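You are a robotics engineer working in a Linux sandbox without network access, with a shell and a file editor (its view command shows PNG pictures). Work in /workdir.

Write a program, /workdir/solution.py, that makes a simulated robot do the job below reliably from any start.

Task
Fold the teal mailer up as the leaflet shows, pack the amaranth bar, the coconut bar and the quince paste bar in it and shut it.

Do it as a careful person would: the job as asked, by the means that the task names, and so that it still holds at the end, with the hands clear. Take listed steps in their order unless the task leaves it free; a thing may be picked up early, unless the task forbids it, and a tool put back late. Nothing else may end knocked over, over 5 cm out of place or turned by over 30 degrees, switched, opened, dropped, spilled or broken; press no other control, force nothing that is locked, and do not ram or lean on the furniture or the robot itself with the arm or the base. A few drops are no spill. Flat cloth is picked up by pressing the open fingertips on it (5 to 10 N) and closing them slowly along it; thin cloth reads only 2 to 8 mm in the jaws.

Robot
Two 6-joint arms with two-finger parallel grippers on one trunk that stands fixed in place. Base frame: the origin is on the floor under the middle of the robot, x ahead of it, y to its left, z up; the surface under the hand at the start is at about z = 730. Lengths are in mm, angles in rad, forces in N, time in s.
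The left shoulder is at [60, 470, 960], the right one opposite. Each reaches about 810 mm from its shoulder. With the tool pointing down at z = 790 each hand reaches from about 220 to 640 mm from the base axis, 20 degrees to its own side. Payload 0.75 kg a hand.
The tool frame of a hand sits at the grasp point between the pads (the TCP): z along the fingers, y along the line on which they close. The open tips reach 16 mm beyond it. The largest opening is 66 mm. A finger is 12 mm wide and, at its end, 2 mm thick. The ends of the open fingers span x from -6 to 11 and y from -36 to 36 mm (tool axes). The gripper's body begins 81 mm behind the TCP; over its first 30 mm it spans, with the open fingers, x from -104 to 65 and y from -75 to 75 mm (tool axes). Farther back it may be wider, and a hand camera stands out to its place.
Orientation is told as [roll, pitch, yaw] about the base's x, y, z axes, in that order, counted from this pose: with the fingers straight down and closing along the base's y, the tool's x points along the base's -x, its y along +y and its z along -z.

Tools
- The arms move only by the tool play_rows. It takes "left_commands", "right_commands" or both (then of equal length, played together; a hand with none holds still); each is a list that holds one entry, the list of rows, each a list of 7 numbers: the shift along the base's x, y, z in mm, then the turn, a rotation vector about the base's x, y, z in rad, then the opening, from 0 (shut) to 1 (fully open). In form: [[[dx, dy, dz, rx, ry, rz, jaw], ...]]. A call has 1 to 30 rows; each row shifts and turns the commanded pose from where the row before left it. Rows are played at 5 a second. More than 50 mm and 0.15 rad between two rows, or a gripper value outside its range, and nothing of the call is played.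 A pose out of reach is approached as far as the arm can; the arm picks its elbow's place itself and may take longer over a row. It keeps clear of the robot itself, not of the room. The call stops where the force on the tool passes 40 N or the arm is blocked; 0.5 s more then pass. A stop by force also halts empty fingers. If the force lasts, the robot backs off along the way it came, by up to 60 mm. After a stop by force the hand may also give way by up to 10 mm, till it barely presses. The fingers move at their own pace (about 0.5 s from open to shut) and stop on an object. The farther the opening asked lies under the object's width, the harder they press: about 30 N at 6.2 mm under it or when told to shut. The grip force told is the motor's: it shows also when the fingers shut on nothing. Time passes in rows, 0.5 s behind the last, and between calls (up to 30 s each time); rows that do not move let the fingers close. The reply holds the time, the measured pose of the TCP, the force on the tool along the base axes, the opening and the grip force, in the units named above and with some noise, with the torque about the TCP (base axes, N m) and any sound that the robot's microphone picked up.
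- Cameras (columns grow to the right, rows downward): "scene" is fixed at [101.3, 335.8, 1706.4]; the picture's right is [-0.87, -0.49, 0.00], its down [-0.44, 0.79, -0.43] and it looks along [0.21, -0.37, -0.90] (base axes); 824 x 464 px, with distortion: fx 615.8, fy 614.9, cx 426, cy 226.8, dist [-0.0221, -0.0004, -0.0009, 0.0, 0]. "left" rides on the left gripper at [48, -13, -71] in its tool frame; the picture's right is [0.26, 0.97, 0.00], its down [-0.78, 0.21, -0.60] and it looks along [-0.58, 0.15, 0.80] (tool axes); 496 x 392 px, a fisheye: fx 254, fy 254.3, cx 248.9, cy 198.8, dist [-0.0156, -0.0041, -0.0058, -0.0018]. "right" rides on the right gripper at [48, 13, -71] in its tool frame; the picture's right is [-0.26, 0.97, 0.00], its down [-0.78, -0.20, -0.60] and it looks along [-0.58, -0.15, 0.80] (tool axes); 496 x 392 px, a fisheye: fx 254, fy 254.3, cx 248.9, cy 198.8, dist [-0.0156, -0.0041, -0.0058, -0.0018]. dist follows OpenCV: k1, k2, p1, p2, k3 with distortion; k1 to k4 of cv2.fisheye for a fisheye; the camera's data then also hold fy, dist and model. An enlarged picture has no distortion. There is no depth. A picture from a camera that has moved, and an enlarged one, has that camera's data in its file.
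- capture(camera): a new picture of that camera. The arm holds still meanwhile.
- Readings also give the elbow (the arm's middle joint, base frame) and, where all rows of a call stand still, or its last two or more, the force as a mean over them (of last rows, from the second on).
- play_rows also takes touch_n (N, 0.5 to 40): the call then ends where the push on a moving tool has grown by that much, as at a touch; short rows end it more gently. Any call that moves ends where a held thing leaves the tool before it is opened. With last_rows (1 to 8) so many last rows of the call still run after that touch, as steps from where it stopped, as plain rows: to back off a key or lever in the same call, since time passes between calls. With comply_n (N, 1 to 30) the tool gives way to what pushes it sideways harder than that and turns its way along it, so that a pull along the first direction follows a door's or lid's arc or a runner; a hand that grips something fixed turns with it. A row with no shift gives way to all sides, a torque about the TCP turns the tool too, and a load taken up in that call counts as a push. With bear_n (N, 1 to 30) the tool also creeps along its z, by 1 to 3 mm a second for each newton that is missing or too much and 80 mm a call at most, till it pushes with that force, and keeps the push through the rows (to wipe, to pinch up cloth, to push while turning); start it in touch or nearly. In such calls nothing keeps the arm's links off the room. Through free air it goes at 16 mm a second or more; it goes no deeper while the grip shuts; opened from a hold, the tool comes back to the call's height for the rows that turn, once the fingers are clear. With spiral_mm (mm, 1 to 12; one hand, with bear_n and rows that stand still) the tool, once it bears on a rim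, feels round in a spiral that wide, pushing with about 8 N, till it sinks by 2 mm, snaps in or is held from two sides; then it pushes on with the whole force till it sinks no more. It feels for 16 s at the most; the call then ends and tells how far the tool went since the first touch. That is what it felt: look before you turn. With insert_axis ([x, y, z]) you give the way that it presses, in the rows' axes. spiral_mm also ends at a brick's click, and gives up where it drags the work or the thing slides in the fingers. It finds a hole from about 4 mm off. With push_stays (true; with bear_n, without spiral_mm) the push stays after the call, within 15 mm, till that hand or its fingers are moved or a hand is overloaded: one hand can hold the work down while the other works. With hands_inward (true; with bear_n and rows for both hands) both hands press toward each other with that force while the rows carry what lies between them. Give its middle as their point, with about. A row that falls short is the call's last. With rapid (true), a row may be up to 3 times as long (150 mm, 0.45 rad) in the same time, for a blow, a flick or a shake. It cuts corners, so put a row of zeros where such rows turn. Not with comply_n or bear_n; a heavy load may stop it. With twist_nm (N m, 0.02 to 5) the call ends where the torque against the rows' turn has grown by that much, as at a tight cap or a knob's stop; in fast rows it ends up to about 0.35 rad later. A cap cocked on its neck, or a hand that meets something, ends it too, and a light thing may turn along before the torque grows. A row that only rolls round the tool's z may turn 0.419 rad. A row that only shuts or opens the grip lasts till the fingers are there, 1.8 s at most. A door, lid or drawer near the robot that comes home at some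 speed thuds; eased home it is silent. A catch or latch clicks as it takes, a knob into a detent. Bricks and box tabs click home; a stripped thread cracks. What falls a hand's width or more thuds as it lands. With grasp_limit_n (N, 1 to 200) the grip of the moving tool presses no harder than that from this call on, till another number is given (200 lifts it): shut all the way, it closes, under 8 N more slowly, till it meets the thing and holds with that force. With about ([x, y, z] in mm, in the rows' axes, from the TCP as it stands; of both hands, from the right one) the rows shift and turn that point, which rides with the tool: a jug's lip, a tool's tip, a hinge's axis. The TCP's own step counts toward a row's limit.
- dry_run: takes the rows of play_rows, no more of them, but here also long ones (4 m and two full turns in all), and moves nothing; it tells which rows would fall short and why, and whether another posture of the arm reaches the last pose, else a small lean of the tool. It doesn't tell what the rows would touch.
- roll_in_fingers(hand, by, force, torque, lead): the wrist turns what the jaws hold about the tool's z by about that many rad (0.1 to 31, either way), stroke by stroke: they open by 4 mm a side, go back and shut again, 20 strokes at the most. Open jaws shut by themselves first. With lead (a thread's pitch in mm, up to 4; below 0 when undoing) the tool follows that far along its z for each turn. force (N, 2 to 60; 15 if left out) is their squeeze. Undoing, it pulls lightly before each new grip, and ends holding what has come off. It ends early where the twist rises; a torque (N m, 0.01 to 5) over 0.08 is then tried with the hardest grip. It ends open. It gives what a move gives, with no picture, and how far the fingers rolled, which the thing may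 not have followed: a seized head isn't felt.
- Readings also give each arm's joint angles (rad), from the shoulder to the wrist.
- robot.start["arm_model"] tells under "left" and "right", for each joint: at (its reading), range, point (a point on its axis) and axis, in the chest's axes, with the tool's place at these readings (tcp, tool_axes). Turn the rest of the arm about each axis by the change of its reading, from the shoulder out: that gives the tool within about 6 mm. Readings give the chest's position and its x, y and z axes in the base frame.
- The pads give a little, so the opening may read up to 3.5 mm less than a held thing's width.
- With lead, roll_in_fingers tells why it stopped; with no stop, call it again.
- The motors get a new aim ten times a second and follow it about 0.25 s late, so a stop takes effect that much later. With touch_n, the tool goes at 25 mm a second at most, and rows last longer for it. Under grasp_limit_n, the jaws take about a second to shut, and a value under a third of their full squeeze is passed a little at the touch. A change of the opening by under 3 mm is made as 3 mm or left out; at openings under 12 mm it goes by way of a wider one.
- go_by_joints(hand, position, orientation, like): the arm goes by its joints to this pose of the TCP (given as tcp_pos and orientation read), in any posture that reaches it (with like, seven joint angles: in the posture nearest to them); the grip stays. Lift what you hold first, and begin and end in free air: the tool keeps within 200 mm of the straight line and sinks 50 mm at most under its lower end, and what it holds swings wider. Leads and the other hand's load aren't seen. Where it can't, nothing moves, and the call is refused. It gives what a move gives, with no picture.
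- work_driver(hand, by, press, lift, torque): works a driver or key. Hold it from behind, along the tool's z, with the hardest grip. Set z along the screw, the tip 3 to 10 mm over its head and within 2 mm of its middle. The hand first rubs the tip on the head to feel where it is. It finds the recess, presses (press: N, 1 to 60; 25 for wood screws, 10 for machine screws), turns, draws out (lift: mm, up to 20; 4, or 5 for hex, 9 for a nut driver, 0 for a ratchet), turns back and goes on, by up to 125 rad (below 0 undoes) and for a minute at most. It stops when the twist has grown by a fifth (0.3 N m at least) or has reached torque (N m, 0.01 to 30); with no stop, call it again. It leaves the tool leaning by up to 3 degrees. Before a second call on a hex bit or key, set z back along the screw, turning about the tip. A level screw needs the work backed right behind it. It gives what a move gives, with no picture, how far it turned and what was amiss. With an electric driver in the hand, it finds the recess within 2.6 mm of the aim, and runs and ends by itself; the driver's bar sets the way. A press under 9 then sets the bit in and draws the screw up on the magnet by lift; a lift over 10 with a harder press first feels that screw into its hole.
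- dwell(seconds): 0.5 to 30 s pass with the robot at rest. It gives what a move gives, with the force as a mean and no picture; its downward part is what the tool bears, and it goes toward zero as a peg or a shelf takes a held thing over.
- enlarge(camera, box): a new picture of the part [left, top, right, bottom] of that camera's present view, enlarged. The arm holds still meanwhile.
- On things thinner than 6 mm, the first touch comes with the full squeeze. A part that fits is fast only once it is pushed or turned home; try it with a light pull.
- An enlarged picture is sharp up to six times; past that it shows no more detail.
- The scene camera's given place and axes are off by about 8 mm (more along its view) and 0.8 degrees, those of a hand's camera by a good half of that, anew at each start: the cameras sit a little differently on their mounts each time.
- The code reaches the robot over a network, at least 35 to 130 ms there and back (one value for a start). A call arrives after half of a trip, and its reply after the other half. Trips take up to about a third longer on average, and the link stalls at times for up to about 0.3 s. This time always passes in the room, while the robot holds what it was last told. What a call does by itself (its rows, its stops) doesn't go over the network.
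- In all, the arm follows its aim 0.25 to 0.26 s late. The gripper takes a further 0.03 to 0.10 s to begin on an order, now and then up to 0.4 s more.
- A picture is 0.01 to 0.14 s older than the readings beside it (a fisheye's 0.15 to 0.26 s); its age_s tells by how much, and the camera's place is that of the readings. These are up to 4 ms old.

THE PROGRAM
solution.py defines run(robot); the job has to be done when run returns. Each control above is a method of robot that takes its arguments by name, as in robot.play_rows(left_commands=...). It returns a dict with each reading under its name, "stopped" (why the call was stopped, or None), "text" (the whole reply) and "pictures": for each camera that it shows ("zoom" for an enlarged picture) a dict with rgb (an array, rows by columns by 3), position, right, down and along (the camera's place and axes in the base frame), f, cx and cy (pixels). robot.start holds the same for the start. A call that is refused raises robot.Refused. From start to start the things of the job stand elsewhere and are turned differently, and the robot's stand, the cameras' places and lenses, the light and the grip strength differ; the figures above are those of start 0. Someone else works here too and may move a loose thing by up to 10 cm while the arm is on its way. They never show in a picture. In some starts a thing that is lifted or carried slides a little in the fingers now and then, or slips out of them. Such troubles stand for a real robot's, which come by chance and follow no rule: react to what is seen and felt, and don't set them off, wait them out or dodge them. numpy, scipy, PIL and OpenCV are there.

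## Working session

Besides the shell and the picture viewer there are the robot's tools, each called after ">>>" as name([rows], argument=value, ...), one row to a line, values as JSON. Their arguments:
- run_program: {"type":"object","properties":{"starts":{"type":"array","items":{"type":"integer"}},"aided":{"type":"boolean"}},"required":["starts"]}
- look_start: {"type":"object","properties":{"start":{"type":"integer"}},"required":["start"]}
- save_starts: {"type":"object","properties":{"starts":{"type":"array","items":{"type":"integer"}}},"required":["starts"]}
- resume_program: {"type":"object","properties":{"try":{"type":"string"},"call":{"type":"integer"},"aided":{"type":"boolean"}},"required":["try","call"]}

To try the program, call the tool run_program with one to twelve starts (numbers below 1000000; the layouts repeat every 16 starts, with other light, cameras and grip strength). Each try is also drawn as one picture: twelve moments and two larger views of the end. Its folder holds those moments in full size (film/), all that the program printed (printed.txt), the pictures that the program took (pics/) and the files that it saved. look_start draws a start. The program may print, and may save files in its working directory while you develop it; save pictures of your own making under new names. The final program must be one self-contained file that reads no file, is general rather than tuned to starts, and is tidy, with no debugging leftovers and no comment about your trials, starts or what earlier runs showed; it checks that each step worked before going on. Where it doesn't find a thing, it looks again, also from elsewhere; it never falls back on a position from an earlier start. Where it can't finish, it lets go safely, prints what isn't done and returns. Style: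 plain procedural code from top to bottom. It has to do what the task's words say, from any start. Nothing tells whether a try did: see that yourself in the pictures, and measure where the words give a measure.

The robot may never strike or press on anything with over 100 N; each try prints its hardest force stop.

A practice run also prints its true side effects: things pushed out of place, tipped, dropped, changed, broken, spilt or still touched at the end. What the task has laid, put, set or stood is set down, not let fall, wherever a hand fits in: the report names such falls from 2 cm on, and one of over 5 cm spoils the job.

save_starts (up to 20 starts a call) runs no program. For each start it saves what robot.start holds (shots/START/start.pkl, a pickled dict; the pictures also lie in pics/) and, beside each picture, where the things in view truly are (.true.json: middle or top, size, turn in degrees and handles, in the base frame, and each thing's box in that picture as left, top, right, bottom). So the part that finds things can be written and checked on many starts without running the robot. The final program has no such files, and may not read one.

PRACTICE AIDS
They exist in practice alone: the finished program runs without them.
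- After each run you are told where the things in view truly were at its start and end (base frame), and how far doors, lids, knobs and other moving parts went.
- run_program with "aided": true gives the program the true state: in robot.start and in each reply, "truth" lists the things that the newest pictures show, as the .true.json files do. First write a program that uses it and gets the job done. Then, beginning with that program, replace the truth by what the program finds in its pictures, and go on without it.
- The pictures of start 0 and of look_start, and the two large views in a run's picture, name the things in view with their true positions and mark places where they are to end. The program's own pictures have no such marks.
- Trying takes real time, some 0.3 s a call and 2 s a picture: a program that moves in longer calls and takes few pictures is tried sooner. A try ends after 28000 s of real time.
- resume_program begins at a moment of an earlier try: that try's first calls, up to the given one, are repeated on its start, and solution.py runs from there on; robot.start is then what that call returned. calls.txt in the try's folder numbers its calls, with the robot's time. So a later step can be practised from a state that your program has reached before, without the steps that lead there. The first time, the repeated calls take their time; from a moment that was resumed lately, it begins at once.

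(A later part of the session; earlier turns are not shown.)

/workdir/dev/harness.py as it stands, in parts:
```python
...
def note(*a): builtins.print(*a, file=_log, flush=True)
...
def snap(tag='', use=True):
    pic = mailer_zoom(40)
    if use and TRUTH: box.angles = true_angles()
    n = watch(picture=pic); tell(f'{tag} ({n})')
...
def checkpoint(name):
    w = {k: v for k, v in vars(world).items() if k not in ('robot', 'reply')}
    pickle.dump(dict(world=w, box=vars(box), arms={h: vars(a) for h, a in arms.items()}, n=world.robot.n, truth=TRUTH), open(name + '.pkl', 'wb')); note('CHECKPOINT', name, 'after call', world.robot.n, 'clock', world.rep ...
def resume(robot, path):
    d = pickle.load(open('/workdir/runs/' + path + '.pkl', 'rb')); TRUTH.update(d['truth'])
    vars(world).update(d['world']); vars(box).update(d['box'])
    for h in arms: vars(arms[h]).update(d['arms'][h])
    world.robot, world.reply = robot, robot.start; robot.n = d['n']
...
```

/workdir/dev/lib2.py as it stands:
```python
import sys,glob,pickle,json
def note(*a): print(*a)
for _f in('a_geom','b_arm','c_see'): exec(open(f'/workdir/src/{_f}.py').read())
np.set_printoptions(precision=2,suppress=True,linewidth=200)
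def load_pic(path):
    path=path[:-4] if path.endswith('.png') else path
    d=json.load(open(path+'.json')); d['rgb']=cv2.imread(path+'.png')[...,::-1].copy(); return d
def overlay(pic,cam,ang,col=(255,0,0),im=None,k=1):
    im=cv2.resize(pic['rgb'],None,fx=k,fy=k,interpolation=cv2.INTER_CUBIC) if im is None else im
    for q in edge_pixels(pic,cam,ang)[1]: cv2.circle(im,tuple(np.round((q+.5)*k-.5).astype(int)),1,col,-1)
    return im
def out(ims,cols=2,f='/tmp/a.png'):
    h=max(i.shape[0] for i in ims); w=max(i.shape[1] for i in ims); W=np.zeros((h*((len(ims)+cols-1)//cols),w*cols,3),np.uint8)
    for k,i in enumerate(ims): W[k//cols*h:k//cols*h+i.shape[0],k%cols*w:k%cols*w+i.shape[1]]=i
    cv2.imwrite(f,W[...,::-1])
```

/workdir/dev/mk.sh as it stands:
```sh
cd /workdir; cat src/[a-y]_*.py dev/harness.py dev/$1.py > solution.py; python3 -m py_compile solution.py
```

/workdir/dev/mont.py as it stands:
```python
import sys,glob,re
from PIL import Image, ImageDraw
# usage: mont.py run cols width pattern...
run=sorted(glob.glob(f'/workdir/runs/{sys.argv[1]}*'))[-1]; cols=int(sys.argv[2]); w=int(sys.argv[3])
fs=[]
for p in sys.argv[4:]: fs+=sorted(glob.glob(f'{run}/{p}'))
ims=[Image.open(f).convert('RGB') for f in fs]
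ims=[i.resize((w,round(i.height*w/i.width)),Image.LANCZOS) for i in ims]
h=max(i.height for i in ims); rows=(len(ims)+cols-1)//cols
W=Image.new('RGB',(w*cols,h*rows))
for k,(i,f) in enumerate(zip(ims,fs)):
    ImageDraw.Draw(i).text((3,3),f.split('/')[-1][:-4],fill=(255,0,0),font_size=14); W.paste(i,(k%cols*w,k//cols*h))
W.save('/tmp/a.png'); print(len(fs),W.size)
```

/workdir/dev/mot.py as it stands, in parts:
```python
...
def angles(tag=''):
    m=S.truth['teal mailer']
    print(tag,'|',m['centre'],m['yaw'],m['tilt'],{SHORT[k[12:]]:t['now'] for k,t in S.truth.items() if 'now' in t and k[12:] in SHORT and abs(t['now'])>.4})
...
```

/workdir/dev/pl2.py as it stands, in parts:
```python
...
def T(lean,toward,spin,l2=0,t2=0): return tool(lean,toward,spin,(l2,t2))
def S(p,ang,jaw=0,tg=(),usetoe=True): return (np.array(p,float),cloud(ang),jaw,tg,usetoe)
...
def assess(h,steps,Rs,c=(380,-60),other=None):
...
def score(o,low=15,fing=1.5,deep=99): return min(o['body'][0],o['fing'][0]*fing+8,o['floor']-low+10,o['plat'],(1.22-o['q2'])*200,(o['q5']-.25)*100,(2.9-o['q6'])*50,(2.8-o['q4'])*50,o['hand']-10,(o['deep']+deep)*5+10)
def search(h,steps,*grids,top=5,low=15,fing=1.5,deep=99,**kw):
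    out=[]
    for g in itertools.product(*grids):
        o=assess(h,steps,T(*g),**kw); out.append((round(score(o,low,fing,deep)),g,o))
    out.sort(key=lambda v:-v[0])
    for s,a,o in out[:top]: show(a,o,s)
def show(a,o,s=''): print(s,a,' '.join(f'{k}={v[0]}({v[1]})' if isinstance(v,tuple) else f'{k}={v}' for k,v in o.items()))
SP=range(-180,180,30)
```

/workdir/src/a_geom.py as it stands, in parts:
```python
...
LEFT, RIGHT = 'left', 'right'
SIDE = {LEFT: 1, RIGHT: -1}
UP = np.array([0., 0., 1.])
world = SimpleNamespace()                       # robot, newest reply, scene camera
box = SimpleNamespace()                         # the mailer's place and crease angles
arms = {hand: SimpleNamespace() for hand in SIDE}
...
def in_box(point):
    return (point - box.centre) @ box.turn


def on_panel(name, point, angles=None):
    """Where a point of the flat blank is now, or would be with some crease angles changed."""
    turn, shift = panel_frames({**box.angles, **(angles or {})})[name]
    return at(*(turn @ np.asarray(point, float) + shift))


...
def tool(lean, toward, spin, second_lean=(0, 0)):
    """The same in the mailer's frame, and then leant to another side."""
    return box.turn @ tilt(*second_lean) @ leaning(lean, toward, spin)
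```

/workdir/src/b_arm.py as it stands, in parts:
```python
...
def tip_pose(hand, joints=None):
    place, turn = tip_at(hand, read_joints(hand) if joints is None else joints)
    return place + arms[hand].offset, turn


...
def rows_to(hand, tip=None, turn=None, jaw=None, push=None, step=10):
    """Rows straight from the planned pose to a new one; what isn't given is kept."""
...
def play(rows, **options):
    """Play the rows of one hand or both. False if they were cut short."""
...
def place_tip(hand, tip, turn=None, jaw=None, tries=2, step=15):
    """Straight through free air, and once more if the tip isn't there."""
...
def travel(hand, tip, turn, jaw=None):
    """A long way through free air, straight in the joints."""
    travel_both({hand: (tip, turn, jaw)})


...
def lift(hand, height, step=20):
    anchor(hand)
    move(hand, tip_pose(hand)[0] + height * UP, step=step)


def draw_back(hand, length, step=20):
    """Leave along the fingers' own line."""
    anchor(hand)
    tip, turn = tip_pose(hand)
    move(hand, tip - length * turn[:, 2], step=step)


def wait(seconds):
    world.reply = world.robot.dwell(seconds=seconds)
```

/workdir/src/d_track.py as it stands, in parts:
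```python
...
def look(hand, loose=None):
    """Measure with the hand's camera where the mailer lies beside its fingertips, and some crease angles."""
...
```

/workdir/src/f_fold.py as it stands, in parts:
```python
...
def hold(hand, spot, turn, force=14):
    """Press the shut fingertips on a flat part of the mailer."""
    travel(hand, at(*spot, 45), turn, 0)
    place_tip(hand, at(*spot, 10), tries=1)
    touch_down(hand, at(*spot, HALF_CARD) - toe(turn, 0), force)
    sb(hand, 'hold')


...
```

```bash
cd /workdir; cat > dev/p5.py <<'EOF'
exec(open('/workdir/dev/pl2.py').read())
base={'tuck':104,'back':90,'lid':3,'front':90}
print('ear holder')
for hp in((-45,-5,1.5),):
    st=[S(hp,{**base,'back':b,'left front ear':e,'left back ear':e},0,('floor',)) for b in(85,97) for e in (0,90)]
    search(LEFT,st,(25,32),(180,200,220),SP,top=4)
def ep(n,e,r=36,z=27,gap=7):
    s=-1 if 'front' in n else 1
    return on_panel(n,(79.9+r,s*(51.5+z),-gap),{**base,n:e})
E=(0,30,60,90,120,145,160)
n='right front ear'; print(n)
st=[S(ep(n,e),{**base,n:e},0,(n,)) for e in E]
search(RIGHT,st,(12,20,28),(-60,-30,0),SP,top=5,deep=4)
n='right back ear'; print(n)
for e in (0,30,60,90,120,160):
    st=[S(ep(n,e),{**base,n:e,'right front ear':85},0,(n,))]; print(e,st[0][0])
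    search(RIGHT,st,(20,28,36),(-60,-30,0,20),SP,top=3,deep=4)
print('all')
st=[S(ep(n,e),{**base,n:e,'right front ear':85},0,(n,)) for e in E]
search(RIGHT,st,(28,36,42),(-40,-20,0),SP,top=5,deep=4)
EOF
time python3 dev/p5.py
```

```text
ear holder
-6 (32, 200, 90) body=-5(cube/left wing@2) fing=-9(left front ear@3) floor=37 plat=53 q5=0.29 q2=0.79 q6=2.7 q4=0.6 hand=99 deep=0 ymin=-16 ymax=96
-7 (25, 180, 90) body=-7(cube/left wing@3) fing=-10(left front ear@3) floor=52 plat=76 q5=0.61 q2=0.85 q6=2.6 q4=0.5 hand=99 deep=0 ymin=-16 ymax=33
-7 (25, 220, -180) body=-7(rail/lid@3) fing=-9(left front ear@3) floor=56 plat=88 q5=0.46 q2=0.82 q6=0.4 q4=0.1 hand=99 deep=0 ymin=-25 ymax=23
-7 (25, 220, 60) body=-1(cube/lid@2) fing=-10(left front ear@1) floor=54 plat=47 q5=0.44 q2=0.81 q6=2.5 q4=0.1 hand=99 deep=0 ymin=-24 ymax=35
right front ear
3 (20, -60, -90) body=4(housing/lid@4) fing=-2(front@6) floor=93 plat=53 q5=0.28 q2=0.52 q6=1.3 q4=0.5 hand=99 deep=-5 ymin=-186 ymax=-104
0 (12, -30, 90) body=0(rail/tuck@3) fing=0(front@6) floor=100 plat=15 q5=0.43 q2=0.55 q6=2.5 q4=0.1 hand=99 deep=-5 ymin=-186 ymax=-104
0 (20, -60, -60) body=5(housing/tuck@4) fing=-5(front@6) floor=90 plat=49 q5=0.28 q2=0.52 q6=0.8 q4=0.5 hand=99 deep=-6 ymin=-186 ymax=-98
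0 (20, -30, -30) body=0(motor/tuck@5) fing=-4(front@6) floor=90 plat=49 q5=0.25 q2=0.51 q6=0.6 q4=0.3 hand=99 deep=-6 ymin=-186 ymax=-97
-1 (12, -60, 90) body=-1(cube/tuck@6) fing=-1(front@6) floor=104 plat=9 q5=0.45 q2=0.56 q6=2.2 q4=0.2 hand=99 deep=-6 ymin=-185 ymax=-103
right back ear
0 [116.  59.  27.]
15 (36, 20, 30) body=19(motor/right wing@0) fing=11(right wing@0) floor=63 plat=196 q5=0.94 q2=0.71 q6=2.2 q4=0.8 hand=99 deep=-3 ymin=-203 ymax=-168
14 (36, 0, 0) body=14(motor/right wing@0) fing=6(right wing@0) floor=65 plat=182 q5=0.68 q2=0.62 q6=2.0 q4=1.0 hand=99 deep=-3 ymin=-199 ymax=-168
14 (36, 20, -180) body=26(rail/right wing@0) fing=4(right wing@0) floor=50 plat=200 q5=0.94 q2=0.72 q6=1.4 q4=0.8 hand=99 deep=0 ymin=-202 ymax=-168
30 [115.  40.  27.]
17 (36, 0, 150) body=17(cube/right wing@0) fing=6(right wing@0) floor=53 plat=160 q5=0.65 q2=0.6 q6=1.6 q4=1.1 hand=99 deep=0 ymin=-205 ymax=-167
13 (36, 0, 0) body=13(motor/right wing@0) fing=5(right wing@0) floor=65 plat=163 q5=0.65 q2=0.59 q6=2.0 q4=1.1 hand=99 deep=-2 ymin=-197 ymax=-166
11 (36, 0, -30) body=11(motor/right wing@0) fing=4(right wing@0) floor=69 plat=166 q5=0.65 q2=0.6 q6=1.5 q4=1.1 hand=99 deep=0 ymin=-202 ymax=-167
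60 [104.  24.  27.]
14 (36, 0, 120) body=14(motor/right wing@0) fing=4(right wing@0) floor=56 plat=112 q5=0.62 q2=0.58 q6=2.1 q4=1.1 hand=99 deep=0 ymin=-195 ymax=-159
8 (36, 0, -60) body=8(motor/right wing@0) fing=1(right wing@0) floor=58 plat=161 q5=0.63 q2=0.59 q6=1.0 q4=1.1 hand=99 deep=0 ymin=-193 ymax=-159
6 (36, 0, -30) body=6(motor/right wing@0) fing=3(right wing@0) floor=69 plat=150 q5=0.62 q2=0.58 q6=1.5 q4=1.1 hand=99 deep=0 ymin=-191 ymax=-156
90 [87. 16. 27.]
8 (36, 0, 90) body=8(motor/right wing@0) fing=5(right wing@0) floor=56 plat=96 q5=0.59 q2=0.57 q6=2.7 q4=1.2 hand=99 deep=0 ymin=-175 ymax=-146
5 (36, 0, -90) body=5(rail/right wing@0) fing=2(right wing@0) floor=56 plat=153 q5=0.6 q2=0.58 q6=0.4 q4=1.1 hand=99 deep=0 ymin=-175 ymax=-146
3 (36, 0, 120) body=3(cube/right wing@0) fing=5(right wing@0) floor=56 plat=104 q5=0.59 q2=0.58 q6=2.2 q4=1.1 hand=99 deep=0 ymin=-178 ymax=-142
120 [68. 17. 27.]
-1 (28, -60, 90) body=2(rail/tuck@0) fing=3(right front ear@0) floor=74 plat=48 q5=0.24 q2=0.53 q6=1.6 q4=0.7 hand=99 deep=0 ymin=-147 ymax=-124
-1 (28, -30, -60) body=-1(housing/lid@0) fing=6(right wing@0) floor=82 plat=110 q5=0.25 q2=0.53 q6=0.4 q4=0.6 hand=99 deep=-2 ymin=-153 ymax=-122
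-2 (28, -60, 0) body=-2(rail/right wing@0) fing=3(right front ear@0) floor=73 plat=87 q5=0.26 q2=0.53 q6=0.1 q4=0.7 hand=99 deep=-3 ymin=-141 ymax=-117
160 [48. 33. 27.]
-4 (36, -60, 90) body=0(rail/tuck@0) fing=9(right front ear@0) floor=53 plat=54 q5=0.21 q2=0.57 q6=0.8 q4=1.5 hand=99 deep=-1 ymin=-129 ymax=-106
-4 (36, -60, 120) body=-1(cube/tuck@0) fing=10(back@0) floor=51 plat=61 q5=0.21 q2=0.57 q6=1.3 q4=1.5 hand=99 deep=-1 ymin=-133 ymax=-101
-4 (36, -60, 150) body=-4(cube/tuck@0) fing=10(right front ear@0) floor=53 plat=69 q5=0.21 q2=0.57 q6=1.9 q4=1.5 hand=99 deep=0 ymin=-125 ymax=-99
all
-5 (42, -40, -60) body=5(housing/tuck@6) fing=4(right front ear@4) floor=57 plat=71 q5=0.2 q2=0.56 q6=2.6 q4=2.8 hand=99 deep=-4 ymin=-204 ymax=-104
-5 (42, -40, 120) body=-4(cube/right wing@6) fing=0(right front ear@4) floor=34 plat=54 q5=0.22 q2=0.57 q6=0.8 q4=2.9 hand=99 deep=-5 ymin=-295 ymax=-104
-7 (42, -40, -150) body=-7(rail/tuck@6) fing=-2(right front ear@4) floor=43 plat=66 q5=0.22 q2=0.57 q6=1.0 q4=2.9 hand=99 deep=-5 ymin=-261 ymax=-100
-7 (42, -40, 90) body=-7(rail/tuck@6) fing=0(right front ear@4) floor=47 plat=44 q5=0.22 q2=0.57 q6=1.3 q4=2.9 hand=99 deep=-4 ymin=-283 ymax=-107
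-7 (42, -20, -60) body=-7(motor/right wing@6) fing=-6(right wing@6) floor=56 plat=105 q5=0.38 q2=0.6 q6=1.7 q4=1.8 hand=99 deep=-5 ymin=-221 ymax=-104
real	0m10.735s
user	0m9.795s
sys	0m1.094s
```

```bash
cd /workdir; cat > dev/p5.py <<'EOF'
exec(open('/workdir/dev/pl2.py').read())
base={'tuck':104,'back':87,'lid':0,'front':88}
def ep(n,e,r=36,z=27,gap=6):
    s=-1 if 'front' in n else 1
    return on_panel(n,(79.9+r,s*(51.5+z),-gap),{**base,n:e})
n='right back ear'; print(n)
SP2=range(-180,180,20)
for e in (125,150):
  for jaw,z in((0,27),(0,38),(1,38)):
    st=[S(ep(n,e,z=z,r=38),{**base,n:e},jaw,(n,))]; print(e,jaw,st[0][0])
    search(RIGHT,st,(20,28,36,44),(-90,-70,-50,-30,-10),SP2,top=3,deep=4,c=(430,10))
EOF
time python3 dev/p5.py
```

```text
right back ear
125 0 [63. 18. 29.]
17 (36, -70, 80) body=18(rail/tuck@0) fing=13(right front ear@0) floor=55 plat=86 q5=0.42 q2=0.73 q6=1.2 q4=0.9 hand=99 deep=0 ymin=-69 ymax=-48
17 (44, -70, 100) body=21(cube/tuck@0) fing=7(front@0) floor=29 plat=71 q5=0.42 q2=0.73 q6=1.0 q4=1.5 hand=99 deep=0 ymin=-115 ymax=-48
15 (44, -70, -100) body=15(cube/front@0) fing=6(right front ear@0) floor=58 plat=71 q5=0.42 q2=0.72 q6=2.4 q4=1.4 hand=99 deep=0 ymin=-79 ymax=-49
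125 0 [63. 19. 40.]
22 (44, -90, -100) body=22(motor/tuck@0) fing=12(front@0) floor=65 plat=74 q5=0.74 q2=0.79 q6=2.0 q4=1.1 hand=99 deep=0 ymin=-59 ymax=-52
22 (44, -90, -80) body=22(cube/front@0) fing=11(front@0) floor=61 plat=74 q5=0.75 q2=0.79 q6=1.7 q4=1.1 hand=99 deep=-1 ymin=-54 ymax=-47
18 (44, -70, -60) body=18(cube/right front ear@0) fing=9(front@0) floor=61 plat=74 q5=0.43 q2=0.7 q6=1.6 q4=1.4 hand=99 deep=-2 ymin=-58 ymax=-48
125 1 [63. 19. 40.]
23 (44, -70, -80) body=27(motor/tuck@0) fing=19(front@0) floor=69 plat=81 q5=0.48 q2=0.74 q6=1.9 q4=1.2 hand=99 deep=0 ymin=-63 ymax=12
22 (44, -90, -80) body=22(cube/front@0) fing=12(front@0) floor=65 plat=78 q5=0.69 q2=0.72 q6=1.7 q4=1.2 hand=99 deep=-1 ymin=-119 ymax=-47
21 (44, -90, 100) body=21(cube/tuck@0) fing=11(front@0) floor=44 plat=73 q5=0.69 q2=0.72 q6=1.4 q4=1.2 hand=99 deep=-1 ymin=-120 ymax=-47
150 0 [50. 29. 28.]
12 (44, -70, 80) body=12(rail/right front ear@0) fing=9(right front ear@0) floor=32 plat=76 q5=0.43 q2=0.77 q6=0.8 q4=1.4 hand=99 deep=0 ymin=-65 ymax=-30
10 (36, -70, 80) body=10(rail/tuck@0) fing=14(back@0) floor=54 plat=96 q5=0.45 q2=0.77 q6=1.3 q4=0.9 hand=99 deep=-1 ymin=-56 ymax=-35
10 (44, -90, 60) body=10(rail/front@0) fing=2(front@0) floor=32 plat=64 q5=0.75 q2=0.86 q6=0.8 q4=1.1 hand=99 deep=0 ymin=-53 ymax=23
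150 0 [50. 29. 39.]
16 (44, -70, 80) body=16(rail/tuck@0) fing=16(back@0) floor=43 plat=77 q5=0.43 q2=0.74 q6=0.9 q4=1.3 hand=99 deep=-1 ymin=-60 ymax=-39
13 (44, -90, -80) body=13(motor/tuck@0) fing=16(back@0) floor=61 plat=82 q5=0.77 q2=0.84 q6=1.6 q4=1.0 hand=99 deep=-1 ymin=-48 ymax=-34
12 (44, -70, -80) body=12(cube/front@0) fing=16(back@0) floor=64 plat=87 q5=0.43 q2=0.74 q6=1.9 q4=1.3 hand=99 deep=-2 ymin=-51 ymax=-37
150 1 [50. 29. 39.]
14 (44, -70, -80) body=14(motor/tuck@0) fing=16(back@0) floor=68 plat=86 q5=0.49 q2=0.79 q6=1.8 q4=1.1 hand=99 deep=-1 ymin=-50 ymax=25
13 (44, -90, -80) body=13(motor/tuck@0) fing=16(back@0) floor=65 plat=86 q5=0.71 q2=0.76 q6=1.7 q4=1.1 hand=99 deep=-2 ymin=-106 ymax=-34
9 (44, -70, -60) body=9(cube/right front ear@0) fing=2(right wing@0) floor=65 plat=91 q5=0.38 q2=0.7 q6=1.6 q4=1.4 hand=99 deep=-1 ymin=-100 ymax=-35
real	0m8.806s
user	0m7.962s
sys	0m0.830s
```

```bash
cd /workdir; cat > dev/p5.py <<'EOF'
exec(open('/workdir/dev/pl2.py').read())
base={'tuck':104,'back':88,'lid':0,'front':88}
SP2=range(-180,180,30); C=(425,0)
for le in (0,82):
  print('holder, ears',le)
  res=[]
  for hp in((-20,0,1.5),(-40,10,1.5),(-35,-15,1.5),(-20,20,1.5)):
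    st=[S(hp,{**base,'left front ear':le,'left back ear':le},0,('floor',))]; print(hp)
    search(LEFT,st,(20,27,34),(180,205,230,255),SP2,top=2,c=C)
def ep(n,e,r=38,z=33,gap=6):
    s=-1 if 'front' in n else 1
    return on_panel(n,(79.9+r,s*(51.5+z),-gap),{**base,n:e})
n='right front ear'; print(n)
E=(0,30,60,90,120,150)
st=[S(ep(n,e),{**base,n:e},0,(n,)) for e in E]
search(RIGHT,st,(12,20,28),(-90,-60,-30,0),SP2,top=5,deep=4,c=C)
n='right back ear'; print(n)
st=[S(ep(n,e),{**base,n:e,'right front ear':80},0,(n,)) for e in E]
out=[]
for lean in (38,44):
  for t0,t1 in((0,-70),(-15,-70)):
    for s0,s1 in((-80,-80),(-30,-80),(0,-80),(30,80),(150,80),(100,80),(-150,-80)):
        o=assess(RIGHT,st,[T(lean,np.interp(e,[20,110],[t0,t1]),np.interp(e,[20,110],[s0,s1])) for e in E],c=C); out.append((round(score(o,deep=4)),(lean,t0,t1,s0,s1),o))
for s,a,o in sorted(out,key=lambda v:-v[0])[:6]: show(a,o,s)
EOF
time python3 dev/p5.py
```

```text
holder, ears 0
(-20, 0, 1.5)
16 (20, 255, 90) body=16(rail/front@0) fing=5(front@0) floor=67 plat=85 q5=0.75 q2=0.89 q6=2.0 q4=0.3 hand=99 deep=0 ymin=4 ymax=50
11 (20, 230, 90) body=11(motor/tuck@0) fing=9(front@0) floor=65 plat=93 q5=0.61 q2=0.85 q6=2.1 q4=0.1 hand=99 deep=0 ymin=10 ymax=57
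(-40, 10, 1.5)
12 (27, 255, 90) body=12(rail/front@0) fing=5(front@0) floor=49 plat=84 q5=0.58 q2=0.83 q6=1.7 q4=0.6 hand=99 deep=0 ymin=26 ymax=74
11 (27, 230, 90) body=11(cube/left wing@0) fing=11(front@0) floor=53 plat=93 q5=0.37 q2=0.78 q6=2.1 q4=0.2 hand=99 deep=0 ymin=34 ymax=81
(-35, -15, 1.5)
11 (20, 205, 90) body=12(motor/tuck@0) fing=2(front@0) floor=60 plat=93 q5=0.55 q2=0.79 q6=2.4 q4=0.2 hand=99 deep=0 ymin=30 ymax=77
7 (20, 205, -180) body=7(rail/lid@0) fing=0(front@0) floor=63 plat=137 q5=0.57 q2=0.8 q6=0.8 q4=0.2 hand=99 deep=0 ymin=24 ymax=73
(-20, 20, 1.5)
13 (27, 255, 90) body=13(cube/lid@0) fing=13(front@0) floor=49 plat=94 q5=0.64 q2=0.89 q6=1.8 q4=0.5 hand=99 deep=0 ymin=6 ymax=54
9 (27, 255, 60) body=9(rail/front@0) fing=5(front@0) floor=49 plat=98 q5=0.65 q2=0.89 q6=2.3 q4=0.5 hand=99 deep=0 ymin=-1 ymax=65
holder, ears 82
(-20, 0, 1.5)
16 (20, 255, 90) body=16(rail/front@0) fing=5(front@0) floor=67 plat=85 q5=0.75 q2=0.89 q6=2.0 q4=0.3 hand=99 deep=0 ymin=4 ymax=50
11 (20, 230, 90) body=11(motor/tuck@0) fing=9(front@0) floor=65 plat=93 q5=0.61 q2=0.85 q6=2.1 q4=0.1 hand=99 deep=0 ymin=10 ymax=57
(-40, 10, 1.5)
12 (27, 255, 90) body=12(rail/front@0) fing=4(left front ear@0) floor=49 plat=84 q5=0.58 q2=0.83 q6=1.7 q4=0.6 hand=99 deep=0 ymin=26 ymax=74
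10 (20, 255, 90) body=10(cube/lid@0) fing=8(left front ear@0) floor=67 plat=95 q5=0.71 q2=0.86 q6=2.0 q4=0.3 hand=99 deep=0 ymin=24 ymax=70
(-35, -15, 1.5)
7 (20, 205, -180) body=7(rail/lid@0) fing=0(front@0) floor=63 plat=137 q5=0.57 q2=0.8 q6=0.8 q4=0.2 hand=99 deep=0 ymin=24 ymax=73
6 (20, 205, 0) body=7(rail/lid@0) fing=-1(left front ear@0) floor=68 plat=137 q5=0.55 q2=0.79 q6=2.3 q4=0.2 hand=99 deep=0 ymin=25 ymax=72
(-20, 20, 1.5)
10 (27, 255, 90) body=10(rail/left front ear@0) fing=13(front@0) floor=49 plat=94 q5=0.64 q2=0.89 q6=1.8 q4=0.5 hand=99 deep=0 ymin=6 ymax=54
9 (27, 255, 60) body=9(rail/front@0) fing=5(front@0) floor=49 plat=98 q5=0.65 q2=0.89 q6=2.3 q4=0.5 hand=99 deep=0 ymin=-1 ymax=65
right front ear
14 (20, -30, 90) body=14(rail/tuck@3) fing=6(front@5) floor=92 plat=47 q5=0.39 q2=0.67 q6=2.5 q4=0.2 hand=99 deep=-3 ymin=-129 ymax=-49
10 (20, -90, -90) body=10(motor/tuck@4) fing=7(front@5) floor=96 plat=95 q5=0.65 q2=0.75 q6=1.3 q4=0.5 hand=99 deep=-4 ymin=-125 ymax=-43
10 (20, -90, -60) body=10(motor/tuck@4) fing=1(front@5) floor=94 plat=89 q5=0.66 q2=0.76 q6=0.8 q4=0.5 hand=99 deep=-4 ymin=-126 ymax=-44
10 (20, -60, -90) body=10(motor/tuck@4) fing=7(front@5) floor=98 plat=98 q5=0.43 q2=0.69 q6=1.2 q4=0.3 hand=99 deep=-3 ymin=-127 ymax=-45
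10 (20, -60, -60) body=11(housing/tuck@4) fing=3(front@5) floor=96 plat=94 q5=0.44 q2=0.69 q6=0.6 q4=0.3 hand=99 deep=-4 ymin=-128 ymax=-44
right back ear
-3 (44, 0, -70, 30, 80) body=15(rail/right wing@1) fing=-2(right front ear@4) floor=38 plat=70 q5=0.22 q2=0.77 q6=2.8 q4=2.3 hand=99 deep=-3 ymin=-207 ymax=-45
-3 (44, 0, -70, 150, 80) body=17(rail/tuck@5) fing=-2(right front ear@4) floor=37 plat=70 q5=0.22 q2=0.79 q6=1.7 q4=2.3 hand=99 deep=-2 ymin=-284 ymax=-45
-3 (44, 0, -70, 100, 80) body=13(rail/right wing@0) fing=-2(right front ear@4) floor=38 plat=70 q5=0.22 q2=0.79 q6=2.6 q4=2.3 hand=99 deep=-1 ymin=-236 ymax=-45
-3 (44, -15, -70, 100, 80) body=13(rail/right wing@0) fing=-2(right front ear@4) floor=38 plat=70 q5=0.22 q2=0.73 q6=2.3 q4=2.5 hand=99 deep=-3 ymin=-235 ymax=-45
-4 (44, -15, -70, 150, 80) body=15(cube/right wing@1) fing=-2(right front ear@4) floor=33 plat=70 q5=0.21 q2=0.73 q6=1.4 q4=2.5 hand=99 deep=-3 ymin=-280 ymax=-45
-5 (44, 0, -70, -80, -80) body=9(cube/front@5) fing=6(right front ear@3) floor=45 plat=76 q5=0.2 q2=0.8 q6=2.9 q4=2.3 hand=99 deep=0 ymin=-235 ymax=-47
real	0m8.023s
user	0m7.434s
sys	0m0.750s
```

```bash
cd /workdir; cat > dev/p6.py <<'EOF'
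exec(open('/workdir/dev/pl2.py').read())
W=[(26,26,130),(9,-1,100),(45,-20,95),(80,-25,100),(110,0,115),(138,28,126),(88,23,126)]
A=[{'back':b,'lid':l-b,'tuck':t-l} for b,l,t in W]
C=(278,-55)
for hp in((-30,-12,1.5),):
  st=[S(hp,a,0,('floor',)) for a in A]; search(LEFT,st,(25,30),(170,190),SP,top=4,c=C)
  for hh in((25,180,-30),(28,180,180),(28,180,0)):
    H=(LEFT,hp,T(*hh),0); show(hh,assess(LEFT,st,H[2],c=C))
    for x in(30,):
      st2=[S(on_panel('tuck',(x,220,0),a),a,.05,('tuck',),False) for a in A]
      for sl in(10,20):
        for sp in(0,180):
          show(('  ',x,sl,sp),assess(RIGHT,st2,[T(sl,0,sp,t-90,-90) for b,l,t in W],other=H,c=C))
EOF
time python3 dev/p6.py
```

```text
10 (25, 190, -60) body=11(housing/left wing@5) fing=1(back@5) floor=51 plat=19 q5=0.35 q2=0.71 q6=1.4 q4=0.3 hand=99 deep=0 ymin=-30 ymax=29
5 (25, 170, 120) body=5(cube/left wing@5) fing=0(lid@5) floor=56 plat=14 q5=0.51 q2=0.74 q6=2.0 q4=0.6 hand=99 deep=0 ymin=-32 ymax=29
4 (25, 190, -150) body=8(rail/left wing@5) fing=-3(back@5) floor=59 plat=6 q5=0.38 q2=0.72 q6=0.2 q4=0.3 hand=99 deep=0 ymin=-35 ymax=28
2 (25, 170, 150) body=7(rail/tuck@5) fing=-4(lid@5) floor=55 plat=11 q5=0.52 q2=0.75 q6=1.4 q4=0.5 hand=99 deep=0 ymin=-35 ymax=28
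 (25, 180, -30) body=8(rail/tuck@5) fing=-3(back@5) floor=56 plat=8 q5=0.42 q2=0.73 q6=1.7 q4=0.5 hand=99 deep=0 ymin=-33 ymax=28
 ('  ', 30, 10, 0) body=38(rail/lid@3) fing=5(lid@3) floor=87 plat=56 q5=0.47 q2=0.85 q6=0.9 q4=1.1 hand=2 deep=0 ymin=-101 ymax=-75
 ('  ', 30, 10, 180) body=37(rail/back@3) fing=5(lid@3) floor=88 plat=56 q5=0.45 q2=0.84 q6=3.1 q4=1.1 hand=35 deep=0 ymin=-105 ymax=-79
 ('  ', 30, 20, 0) body=31(rail/back@3) fing=4(lid@3) floor=73 plat=56 q5=0.23 q2=0.8 q6=1.1 q4=1.5 hand=25 deep=0 ymin=-106 ymax=-80
 ('  ', 30, 20, 180) body=29(rail/back@3) fing=4(lid@3) floor=77 plat=58 q5=0.22 q2=0.79 q6=2.9 q4=1.5 hand=49 deep=0 ymin=-119 ymax=-80
 (28, 180, 180) body=6(rail/left wing@5) fing=-2(lid@5) floor=53 plat=9 q5=0.38 q2=0.72 q6=1.0 q4=0.6 hand=99 deep=0 ymin=-34 ymax=21
 ('  ', 30, 10, 0) body=38(rail/lid@3) fing=5(lid@3) floor=87 plat=56 q5=0.47 q2=0.85 q6=0.9 q4=1.1 hand=-5 deep=0 ymin=-101 ymax=-75
 ('  ', 30, 10, 180) body=37(rail/back@3) fing=5(lid@3) floor=88 plat=56 q5=0.45 q2=0.84 q6=3.1 q4=1.1 hand=1 deep=0 ymin=-105 ymax=-79
 ('  ', 30, 20, 0) body=31(rail/back@3) fing=4(lid@3) floor=73 plat=56 q5=0.23 q2=0.8 q6=1.1 q4=1.5 hand=-5 deep=0 ymin=-106 ymax=-80
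 ('  ', 30, 20, 180) body=29(rail/back@3) fing=4(lid@3) floor=77 plat=58 q5=0.22 q2=0.79 q6=2.9 q4=1.5 hand=6 deep=0 ymin=-119 ymax=-80
 (28, 180, 0) body=3(rail/left wing@5) fing=-3(back@5) floor=47 plat=9 q5=0.37 q2=0.72 q6=2.1 q4=0.6 hand=99 deep=0 ymin=-34 ymax=127
 ('  ', 30, 10, 0) body=38(rail/lid@3) fing=5(lid@3) floor=87 plat=56 q5=0.47 q2=0.85 q6=0.9 q4=1.1 hand=21 deep=0 ymin=-101 ymax=-75
 ('  ', 30, 10, 180) body=37(rail/back@3) fing=5(lid@3) floor=88 plat=56 q5=0.45 q2=0.84 q6=3.1 q4=1.1 hand=38 deep=0 ymin=-105 ymax=-79
 ('  ', 30, 20, 0) body=31(rail/back@3) fing=4(lid@3) floor=73 plat=56 q5=0.23 q2=0.8 q6=1.1 q4=1.5 hand=48 deep=0 ymin=-106 ymax=-80
 ('  ', 30, 20, 180) body=29(rail/back@3) fing=4(lid@3) floor=77 plat=58 q5=0.22 q2=0.79 q6=2.9 q4=1.5 hand=48 deep=0 ymin=-119 ymax=-80
real	0m1.995s
user	0m1.869s
sys	0m0.202s
```

```bash
cd /workdir; cat > dev/f5.py <<'EOF'

def st(hand, tag, use=False):
    snap(tag, use=use); p = in_box(tip_pose(hand)[0]); note('      tip', p, 'plan', in_box(tip_pose(hand, arms[hand].joints)[0]), 'F', np.array(world.reply[hand + '_ft_force']) @ box.turn, 'w', world.reply[hand + '_width'])
def zpose(b, l, t, x=30):
    return on_panel('tuck', (x, 220, 0), {'back': b, 'lid': l - b, 'tuck': t - l}), tool(np.interp(b, [30, 110], [22, 12]), 0, 0, (t - 90, -90))
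def zforce(b, l, mb, ml):
    r1 = 99.4 * np.array([np.cos(np.radians(l)), np.sin(np.radians(l))]); r0 = r1 + 59 * np.array([np.cos(np.radians(b)), np.sin(np.radians(b))])
    f = np.linalg.solve([[-r0[1], r0[0]], [-r1[1], r1[0]]], [mb, ml]); f *= min(1, 11 / np.linalg.norm(f))
    return box.turn @ [0, *f]
def body(robot):
    resume(robot, '028_start15/c4')
    hold(LEFT, (-30, -28), tool(25, 190, -60), 20)
    b0 = box.angles['back']; t0 = b0 + box.angles['tuck']
    p, turn = zpose(b0, b0, t0)
    travel(RIGHT, p - 75 * turn[:, 2], turn, .6); look(RIGHT)
    p, turn = zpose(b0, b0, t0)
    place_tip(RIGHT, p, turn, .5, tries=1); st(RIGHT, 'astride')
    play({RIGHT: rows_to(RIGHT, jaw=0) * 4}, grasp_limit_n=20); st(RIGHT, 'pinched')
    for part in ([(15, 10, 112, 0), (9, -2, 100, 0)], [(20, -9, 100, 1), (32, -14, 100, 1), (45, -20, 97, 1)], [(62, -23, 98, 1), (80, -25, 100, 1)], [(95, -14, 107, 1), (110, 0, 115, 1), (124, 14, 120, 1), (136, 26, 126, 1)]):
        rows = []
        for b, l, t, f in part:
            rows += rows_to(RIGHT, *zpose(b, l, t), push=f * zforce(b, l, 210 * (b > 30), -190) if f else 0 * UP, step=7)
        play({RIGHT: rows}); st(RIGHT, f'z {b} {l - b} {t - l}')
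    wait(25); st(RIGHT, 'dwelt')
    rows = []
    for b, l, t, f in [(120, 25, 126, .6), (105, 24, 126, .3), (90, 24, 126, 0)]:
        rows += rows_to(RIGHT, *zpose(b, l, t), push=f * zforce(b, l, 210, -190), step=9)
    play({RIGHT: rows}); st(RIGHT, 'back')
    play({RIGHT: rows_to(RIGHT, jaw=.6) * 3}); st(RIGHT, 'let go')
    draw_back(RIGHT, 70); lift(LEFT, 80); st(RIGHT, 'z done', True)
    checkpoint('c5')
EOF
sh dev/mk.sh f5
```

```text
(no output)
```

>>> resume_program(try="028_start15", call=112, aided=true)

```text
start 15: the program ran to its end; ended at 231 s after 26 calls; force stops 1, the hardest at 40 N; side effects: none; picture: runs/029_start15/film.png
truly, at the start (base frame, mm): teal mailer middle [295.0, -44.0, 731.0], turned -120.0 degrees; amaranth bar middle [446.0, 205.0, 738.0], turned -85.0 degrees; teal mailer inside top [299.0, -46.0, 733.0], turned -120.0 degrees; coconut bar middle [249.0, 225.0, 738.0], turned -98.0 degrees; quince paste bar middle [563.0, 185.0, 738.0], turned 134.0 degrees; teal mailer front wall middle [225.0, -5.0, 731.0], turned to 0.0 degrees (shut 90.0, open 0.0); teal mailer back wall middle [366.0, -85.0, 731.0], turned to -0.0 degrees (shut 90.0, open 0.0); teal mailer left outer wall middle [351.0, 54.0, 731.0], turned to -0.0 degrees (shut 90.0, open 0.0); teal mailer left inner wall middle [383.0, 110.0, 731.0], turned to -0.0 degrees (shut 90.0, open 0.0); teal mailer left front ear middle [277.0, 84.0, 731.0], turned to -0.0 degrees (shut 90.0, open 0.0); teal mailer right outer wall middle [239.0, -143.0, 731.0], turned to -0.0 degrees (shut 90.0, open 0.0); teal mailer left back ear middle [415.0, 5.0, 731.0], turned to 0.0 degrees (shut 90.0, open 0.0); teal mailer right front ear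 middle [175.0, -94.0, 731.0], turned to -0.0 degrees (shut 90.0, open 0.0); teal mailer left wall top middle [368.0, 82.0, 731.0], turned to -0.0 degrees (shut 90.0, open 0.0); teal mailer right back ear middle [314.0, -173.0, 731.0], turned to 0.0 degrees (shut 90.0, open 0.0); teal mailer right wall top middle [223.0, -171.0, 731.0], turned to -0.0 degrees (shut 90.0, open 0.0)
truly, at the end (base frame, mm): teal mailer middle [335.0, -49.0, 731.0], turned -94.0 degrees; amaranth bar middle [446.0, 205.0, 738.0], turned -85.0 degrees; teal mailer inside top [339.0, -49.0, 733.0], turned -94.0 degrees; coconut bar middle [249.0, 225.0, 738.0], turned -98.0 degrees; quince paste bar middle [563.0, 185.0, 738.0], turned 134.0 degrees; teal mailer tuck flap middle [531.0, -62.0, 803.0], turned to 87.8 degrees (shut 90.0, open 0.0); teal mailer back wall middle [415.0, -54.0, 740.0], turned to 17.0 degrees (shut 90.0, open 0.0); teal mailer right lid wing middle [484.0, -153.0, 764.0], turned to 0.2 degrees (shut 90.0, open 0.0); teal mailer lid middle [490.0, -60.0, 764.0], turned to 0.2 degrees (shut 90.0, open 0.0); teal mailer left back ear middle [420.0, 48.0, 740.0], turned to 0.4 degrees (shut 90.0, open 0.0); teal mailer front wall middle [255.0, -44.0, 732.0], turned to 1.1 degrees (shut 90.0, open 0.0); teal mailer left outer wall middle [343.0, 64.0, 732.0], turned to 0.4 degrees (shut 90.0, open 0.0); teal mailer right back ear middle [406.0, -157.0, 740.0], turned to 0.1 degrees (shut 90.0, open 0.0); teal mailer right outer wall middle [327.0, -162.0, 732.0], turned to 0.0 degrees (shut 90.0, open 0.0); teal mailer left lid wing middle [497.0, 34.0, 764.0], turned to 0.1 degrees (shut 90.0, open 0.0); teal mailer left front ear middle [263.0, 59.0, 733.0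], turned to 1.3 degrees (shut 90.0, open 0.0)
truly, parts that move: teal mailer front wall turns from 90 (shut) to 0 (open) degrees: 0 at the start, 0 to 2 on the way, 1.1 at the end; teal mailer back wall turns from 90 (shut) to 0 (open) degrees: -0 at the start, -0 to 68.8 on the way, 17 at the end; teal mailer left outer wall turns from 90 (shut) to 0 (open) degrees: -0 at the start, -0 to 0.8 on the way, 0.4 at the end; teal mailer left inner wall turns from 90 (shut) to 0 (open) degrees: -0 at the start, -0 to 0.1 on the way, 0 at the end; teal mailer left front ear turns from 90 (shut) to 0 (open) degrees: -0 at the start, -0 to 1.3 on the way, 1.3 at the end; teal mailer right outer wall turns from 90 (shut) to 0 (open) degrees: -0 at the start, -0 to 0.1 on the way, 0 at the end; teal mailer left back ear turns from 90 (shut) to 0 (open) degrees: 0 at the start, 0 to 0.4 on the way, 0.4 at the end; teal mailer right front ear turns from 90 (shut) to 0 (open) degrees: -0 at the start, -0 to -0 on the way, 0 at the end
```

```bash
cd /workdir; cat runs/029_start15/log.txt | cut -c1-220; python3 dev/mont.py 029 4 400 'pics/*zoom*.png'
```

```text
   hold l tip [-29.1 -31.8   1.5] plan [-27.8 -31.8   2.2] F [ 9.5  6.8 22.7] w 0.0
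look right 42 [1.  0.8 0.7] moved [-1.  -4.   1.3] offset [ 0.4  0.1 -0. ]
[119 t=183] astride (225) | est [377.7 -60.2] -91.9 back=27 tuck=103 | true [377.0, -59.0] -91.0 0 back=25 tuck=103
      tip [ 31.4 190.5  80.7] plan [ 31.4 190.5  80.7] F [ 3.6 -3.1  2.8] w 34.0
[121 t=185] pinched (213) | est [378.2 -60. ] -91.6 back=27 tuck=103 | true [378.0, -58.0] -91.0 0 back=25 tuck=104
      tip [ 32.2 188.7  78. ] plan [ 32.7 189.8  80.7] F [ 3.8 -4.9  1.8] w 2.2
[123 t=188] z 9 -11 102 (172) | est [378.  -59.5] -91.3 back=27 tuck=103 | true [378.0, -58.0] -91.0 0 back=2 tuck=99 lid=-3
      tip [ 32.3 208.4  14.8] plan [ 31.4 207.5  15.6] F [ 6.9 -8.   2. ] w 2.2
[125 t=191] z 45 -65 117 (172) | est [371.2 -58.8] -94.0 back=27 tuck=103 | true [371.0, -57.0] -94.0 0 back=6 tuck=101 lid=-4
      tip [ 32.2 206.2  23.8] plan [ 21.6 193.6  17.7] F [6.4 8.4 2.7] w 3.0
  TEXT 126 stopped in row 3 (left hand): the force on the tool passed its limit at 40 N (the readings are from after the stop); the commanded pose is now the measured one
CUT stopped in row 3 (left hand): the force on the tool passed its limit at 40 N (the readings are from after the stop); the commanded pose is now the measured one ['stops so far: 1, the hardest at 40 N', 'stopped in row
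[127 t=192] z 80 -105 125 (170) | est [366.8 -58.1] -94.4 back=27 tuck=103 | true [366.0, -56.0] -94.0 1 back=7 tuck=94 lid=-3
      tip [ 31.8 207.6  25.8] plan [ 31.8 207.6  25.8] F [ 4.8 -7.6  1. ] w 2.2
[129 t=197] z 136 -110 100 (9) | est [373.4 -52.5] -96.0 back=27 tuck=103 | true [287.0, -41.0] -98.0 0 back=30 tuck=94 lid=3
      tip [35.8 91.1 95.4] plan [33.8 87.2 92.7] F [-2.5  7.7 -0.7] w 2.2
[131 t=223] dwelt (8) | est [372.9 -53.1] -97.1 back=27 tuck=103 | true [287.0, -41.0] -98.0 0 back=31 tuck=93 lid=3
      tip [33.2 89.8 99.1] plan [31.3 88.3 92.7] F [ 0.1  3.  -0.2] w 2.2
[133 t=225] back (28) | est [369.5 -53.5] -95.8 back=27 tuck=103 | true [333.0, -49.0] -94.0 2 back=33 tuck=88 front=2 lid=2
      tip [ 26.6 136.7 109.7] plan [ 32.4 139.1 107.6] F [ 2.  -6.1 -1.9] w 2.2
[135 t=227] let go (29) | est [373.4 -52.9] -93.2 back=27 tuck=103 | true [335.0, -49.0] -94.0 0 back=17 tuck=88
      tip [ 36.6 139.7 112.3] plan [ 39.4 133.6 107.6] F [ 0.7 -1.2  0.1] w 39.2
[138 t=230] z done (26) | est [375.5 -52.8] -92.9 back=17 tuck=88 | true [335.0, -49.0] -94.0 0 back=17 tuck=88
      tip [ 52.1  99.9 173.8] plan [ 53.4  95.6 166.2] F [-3.6  3.5 -2.1] w 39.2
CHECKPOINT c5 after call 138 clock 230.4
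11 (1600, 669)
```

```bash
cd /workdir; cat > dev/p5.py <<'EOF'
exec(open('/workdir/dev/pl2.py').read())
base={'tuck':104,'back':86,'lid':1,'front':88}
SP2=range(-180,180,30); C=(385,-55)
def ep(n,e,r=38,z=30,gap=6):
    s=-1 if 'front' in n else 1
    return on_panel(n,(79.9+r,s*(51.5+z),-gap),{**base,n:e})
n='right back ear'; print(n,1)
st=[S(ep(n,e),{**base,n:e},0,(n,)) for e in (0,30,60,95)]
search(RIGHT,st,(34,40),(-10,0,10),SP2,top=4,deep=4,c=C)
print(n,2)
st=[S(ep(n,e,gap=g),{**base,n:e},0,(n,)) for e,g in ((45,16),(70,10),(95,6),(125,5),(150,5))]
search(RIGHT,st,(30,36,42),(-75,-90,-105),SP2,top=4,deep=4,c=C)
n='right front ear'; print(n)
st=[S(ep(n,e),{**base,n:e,'right back ear':80},0,(n,)) for e in (0,30,60,90,120,150)]
search(RIGHT,st,(12,20,28),(-90,-60,-30,0),SP2,top=4,deep=4,c=C)
base.update({f'{h} {n} ear':82 for h in SIDE for n in('front','back')})
print('side holder (mirrored)'); C=(385,55)
for hp in((-35,-12,1.5),(-45,-5,1.5)):
    search(LEFT,[S(hp,base,0,('floor',))],(14,20,26),(180,210,240),SP2,top=3,c=C)
EOF
time python3 dev/p5.py
```

```text
right back ear 1
13 (40, -10, -60) body=13(housing/right wing@3) fing=7(right wing@0) floor=57 plat=135 q5=0.51 q2=0.61 q6=1.3 q4=1.4 hand=99 deep=-3 ymin=-203 ymax=-133
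13 (40, -10, -30) body=13(motor/right wing@3) fing=9(right wing@3) floor=63 plat=131 q5=0.5 q2=0.61 q6=1.8 q4=1.4 hand=99 deep=-3 ymin=-201 ymax=-131
6 (34, -10, -30) body=6(rail/right wing@3) fing=2(right wing@0) floor=73 plat=135 q5=0.46 q2=0.59 q6=1.5 q4=1.1 hand=99 deep=-4 ymin=-200 ymax=-130
6 (40, -10, -90) body=6(rail/right wing@0) fing=11(right wing@2) floor=50 plat=149 q5=0.51 q2=0.62 q6=0.8 q4=1.4 hand=99 deep=-2 ymin=-203 ymax=-137
right back ear 2
10 (42, -75, -90) body=10(motor/tuck@4) fing=12(front@2) floor=60 plat=57 q5=0.4 q2=0.6 q6=2.6 q4=1.9 hand=99 deep=-2 ymin=-191 ymax=-100
6 (42, -75, -60) body=6(cube/front@4) fing=2(front@2) floor=56 plat=57 q5=0.4 q2=0.61 q6=2.1 q4=1.9 hand=99 deep=-3 ymin=-183 ymax=-99
6 (42, -75, 90) body=6(cube/tuck@4) fing=12(front@3) floor=37 plat=31 q5=0.41 q2=0.61 q6=0.8 q4=1.9 hand=99 deep=-2 ymin=-211 ymax=-93
6 (42, -90, -90) body=6(cube/right front ear@0) fing=11(front@2) floor=59 plat=64 q5=0.57 q2=0.66 q6=2.2 q4=1.5 hand=99 deep=-3 ymin=-180 ymax=-97
right front ear
9 (20, -90, -90) body=9(housing/tuck@3) fing=5(front@5) floor=93 plat=55 q5=0.52 q2=0.58 q6=1.5 q4=0.6 hand=99 deep=-4 ymin=-180 ymax=-98
6 (12, -30, 90) body=6(cube/tuck@5) fing=7(front@5) floor=102 plat=20 q5=0.45 q2=0.56 q6=2.5 q4=0.1 hand=99 deep=-4 ymin=-183 ymax=-101
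5 (20, -90, -60) body=8(housing/tuck@3) fing=0(front@5) floor=91 plat=50 q5=0.53 q2=0.59 q6=1.0 q4=0.6 hand=99 deep=-5 ymin=-181 ymax=-91
5 (20, -60, -60) body=9(housing/tuck@4) fing=1(front@5) floor=93 plat=54 q5=0.3 q2=0.53 q6=0.8 q4=0.4 hand=99 deep=-4 ymin=-183 ymax=-99
side holder (mirrored)
12 (14, 240, 90) body=18(motor/tuck@0) fing=3(front@0) floor=76 plat=48 q5=0.56 q2=0.67 q6=2.1 q4=0.2 hand=99 deep=0 ymin=76 ymax=115
9 (20, 210, -180) body=9(rail/lid@0) fing=1(front@0) floor=63 plat=97 q5=0.38 q2=0.64 q6=0.8 q4=0.2 hand=99 deep=0 ymin=79 ymax=127
8 (14, 240, -180) body=14(rail/lid@0) fing=0(front@0) floor=72 plat=93 q5=0.58 q2=0.68 q6=0.5 q4=0.2 hand=99 deep=0 ymin=71 ymax=106
10 (14, 240, 60) body=11(motor/tuck@0) fing=1(front@0) floor=82 plat=59 q5=0.55 q2=0.66 q6=2.6 q4=0.2 hand=99 deep=0 ymin=84 ymax=130
10 (14, 240, 90) body=11(motor/tuck@0) fing=1(left front ear@0) floor=76 plat=55 q5=0.55 q2=0.66 q6=2.1 q4=0.2 hand=99 deep=0 ymin=86 ymax=125
8 (14, 240, 120) body=8(motor/tuck@0) fing=0(front@0) floor=71 plat=58 q5=0.54 q2=0.66 q6=1.6 q4=0.2 hand=99 deep=0 ymin=81 ymax=131
real	0m8.628s
user	0m7.605s
sys	0m0.982s
```

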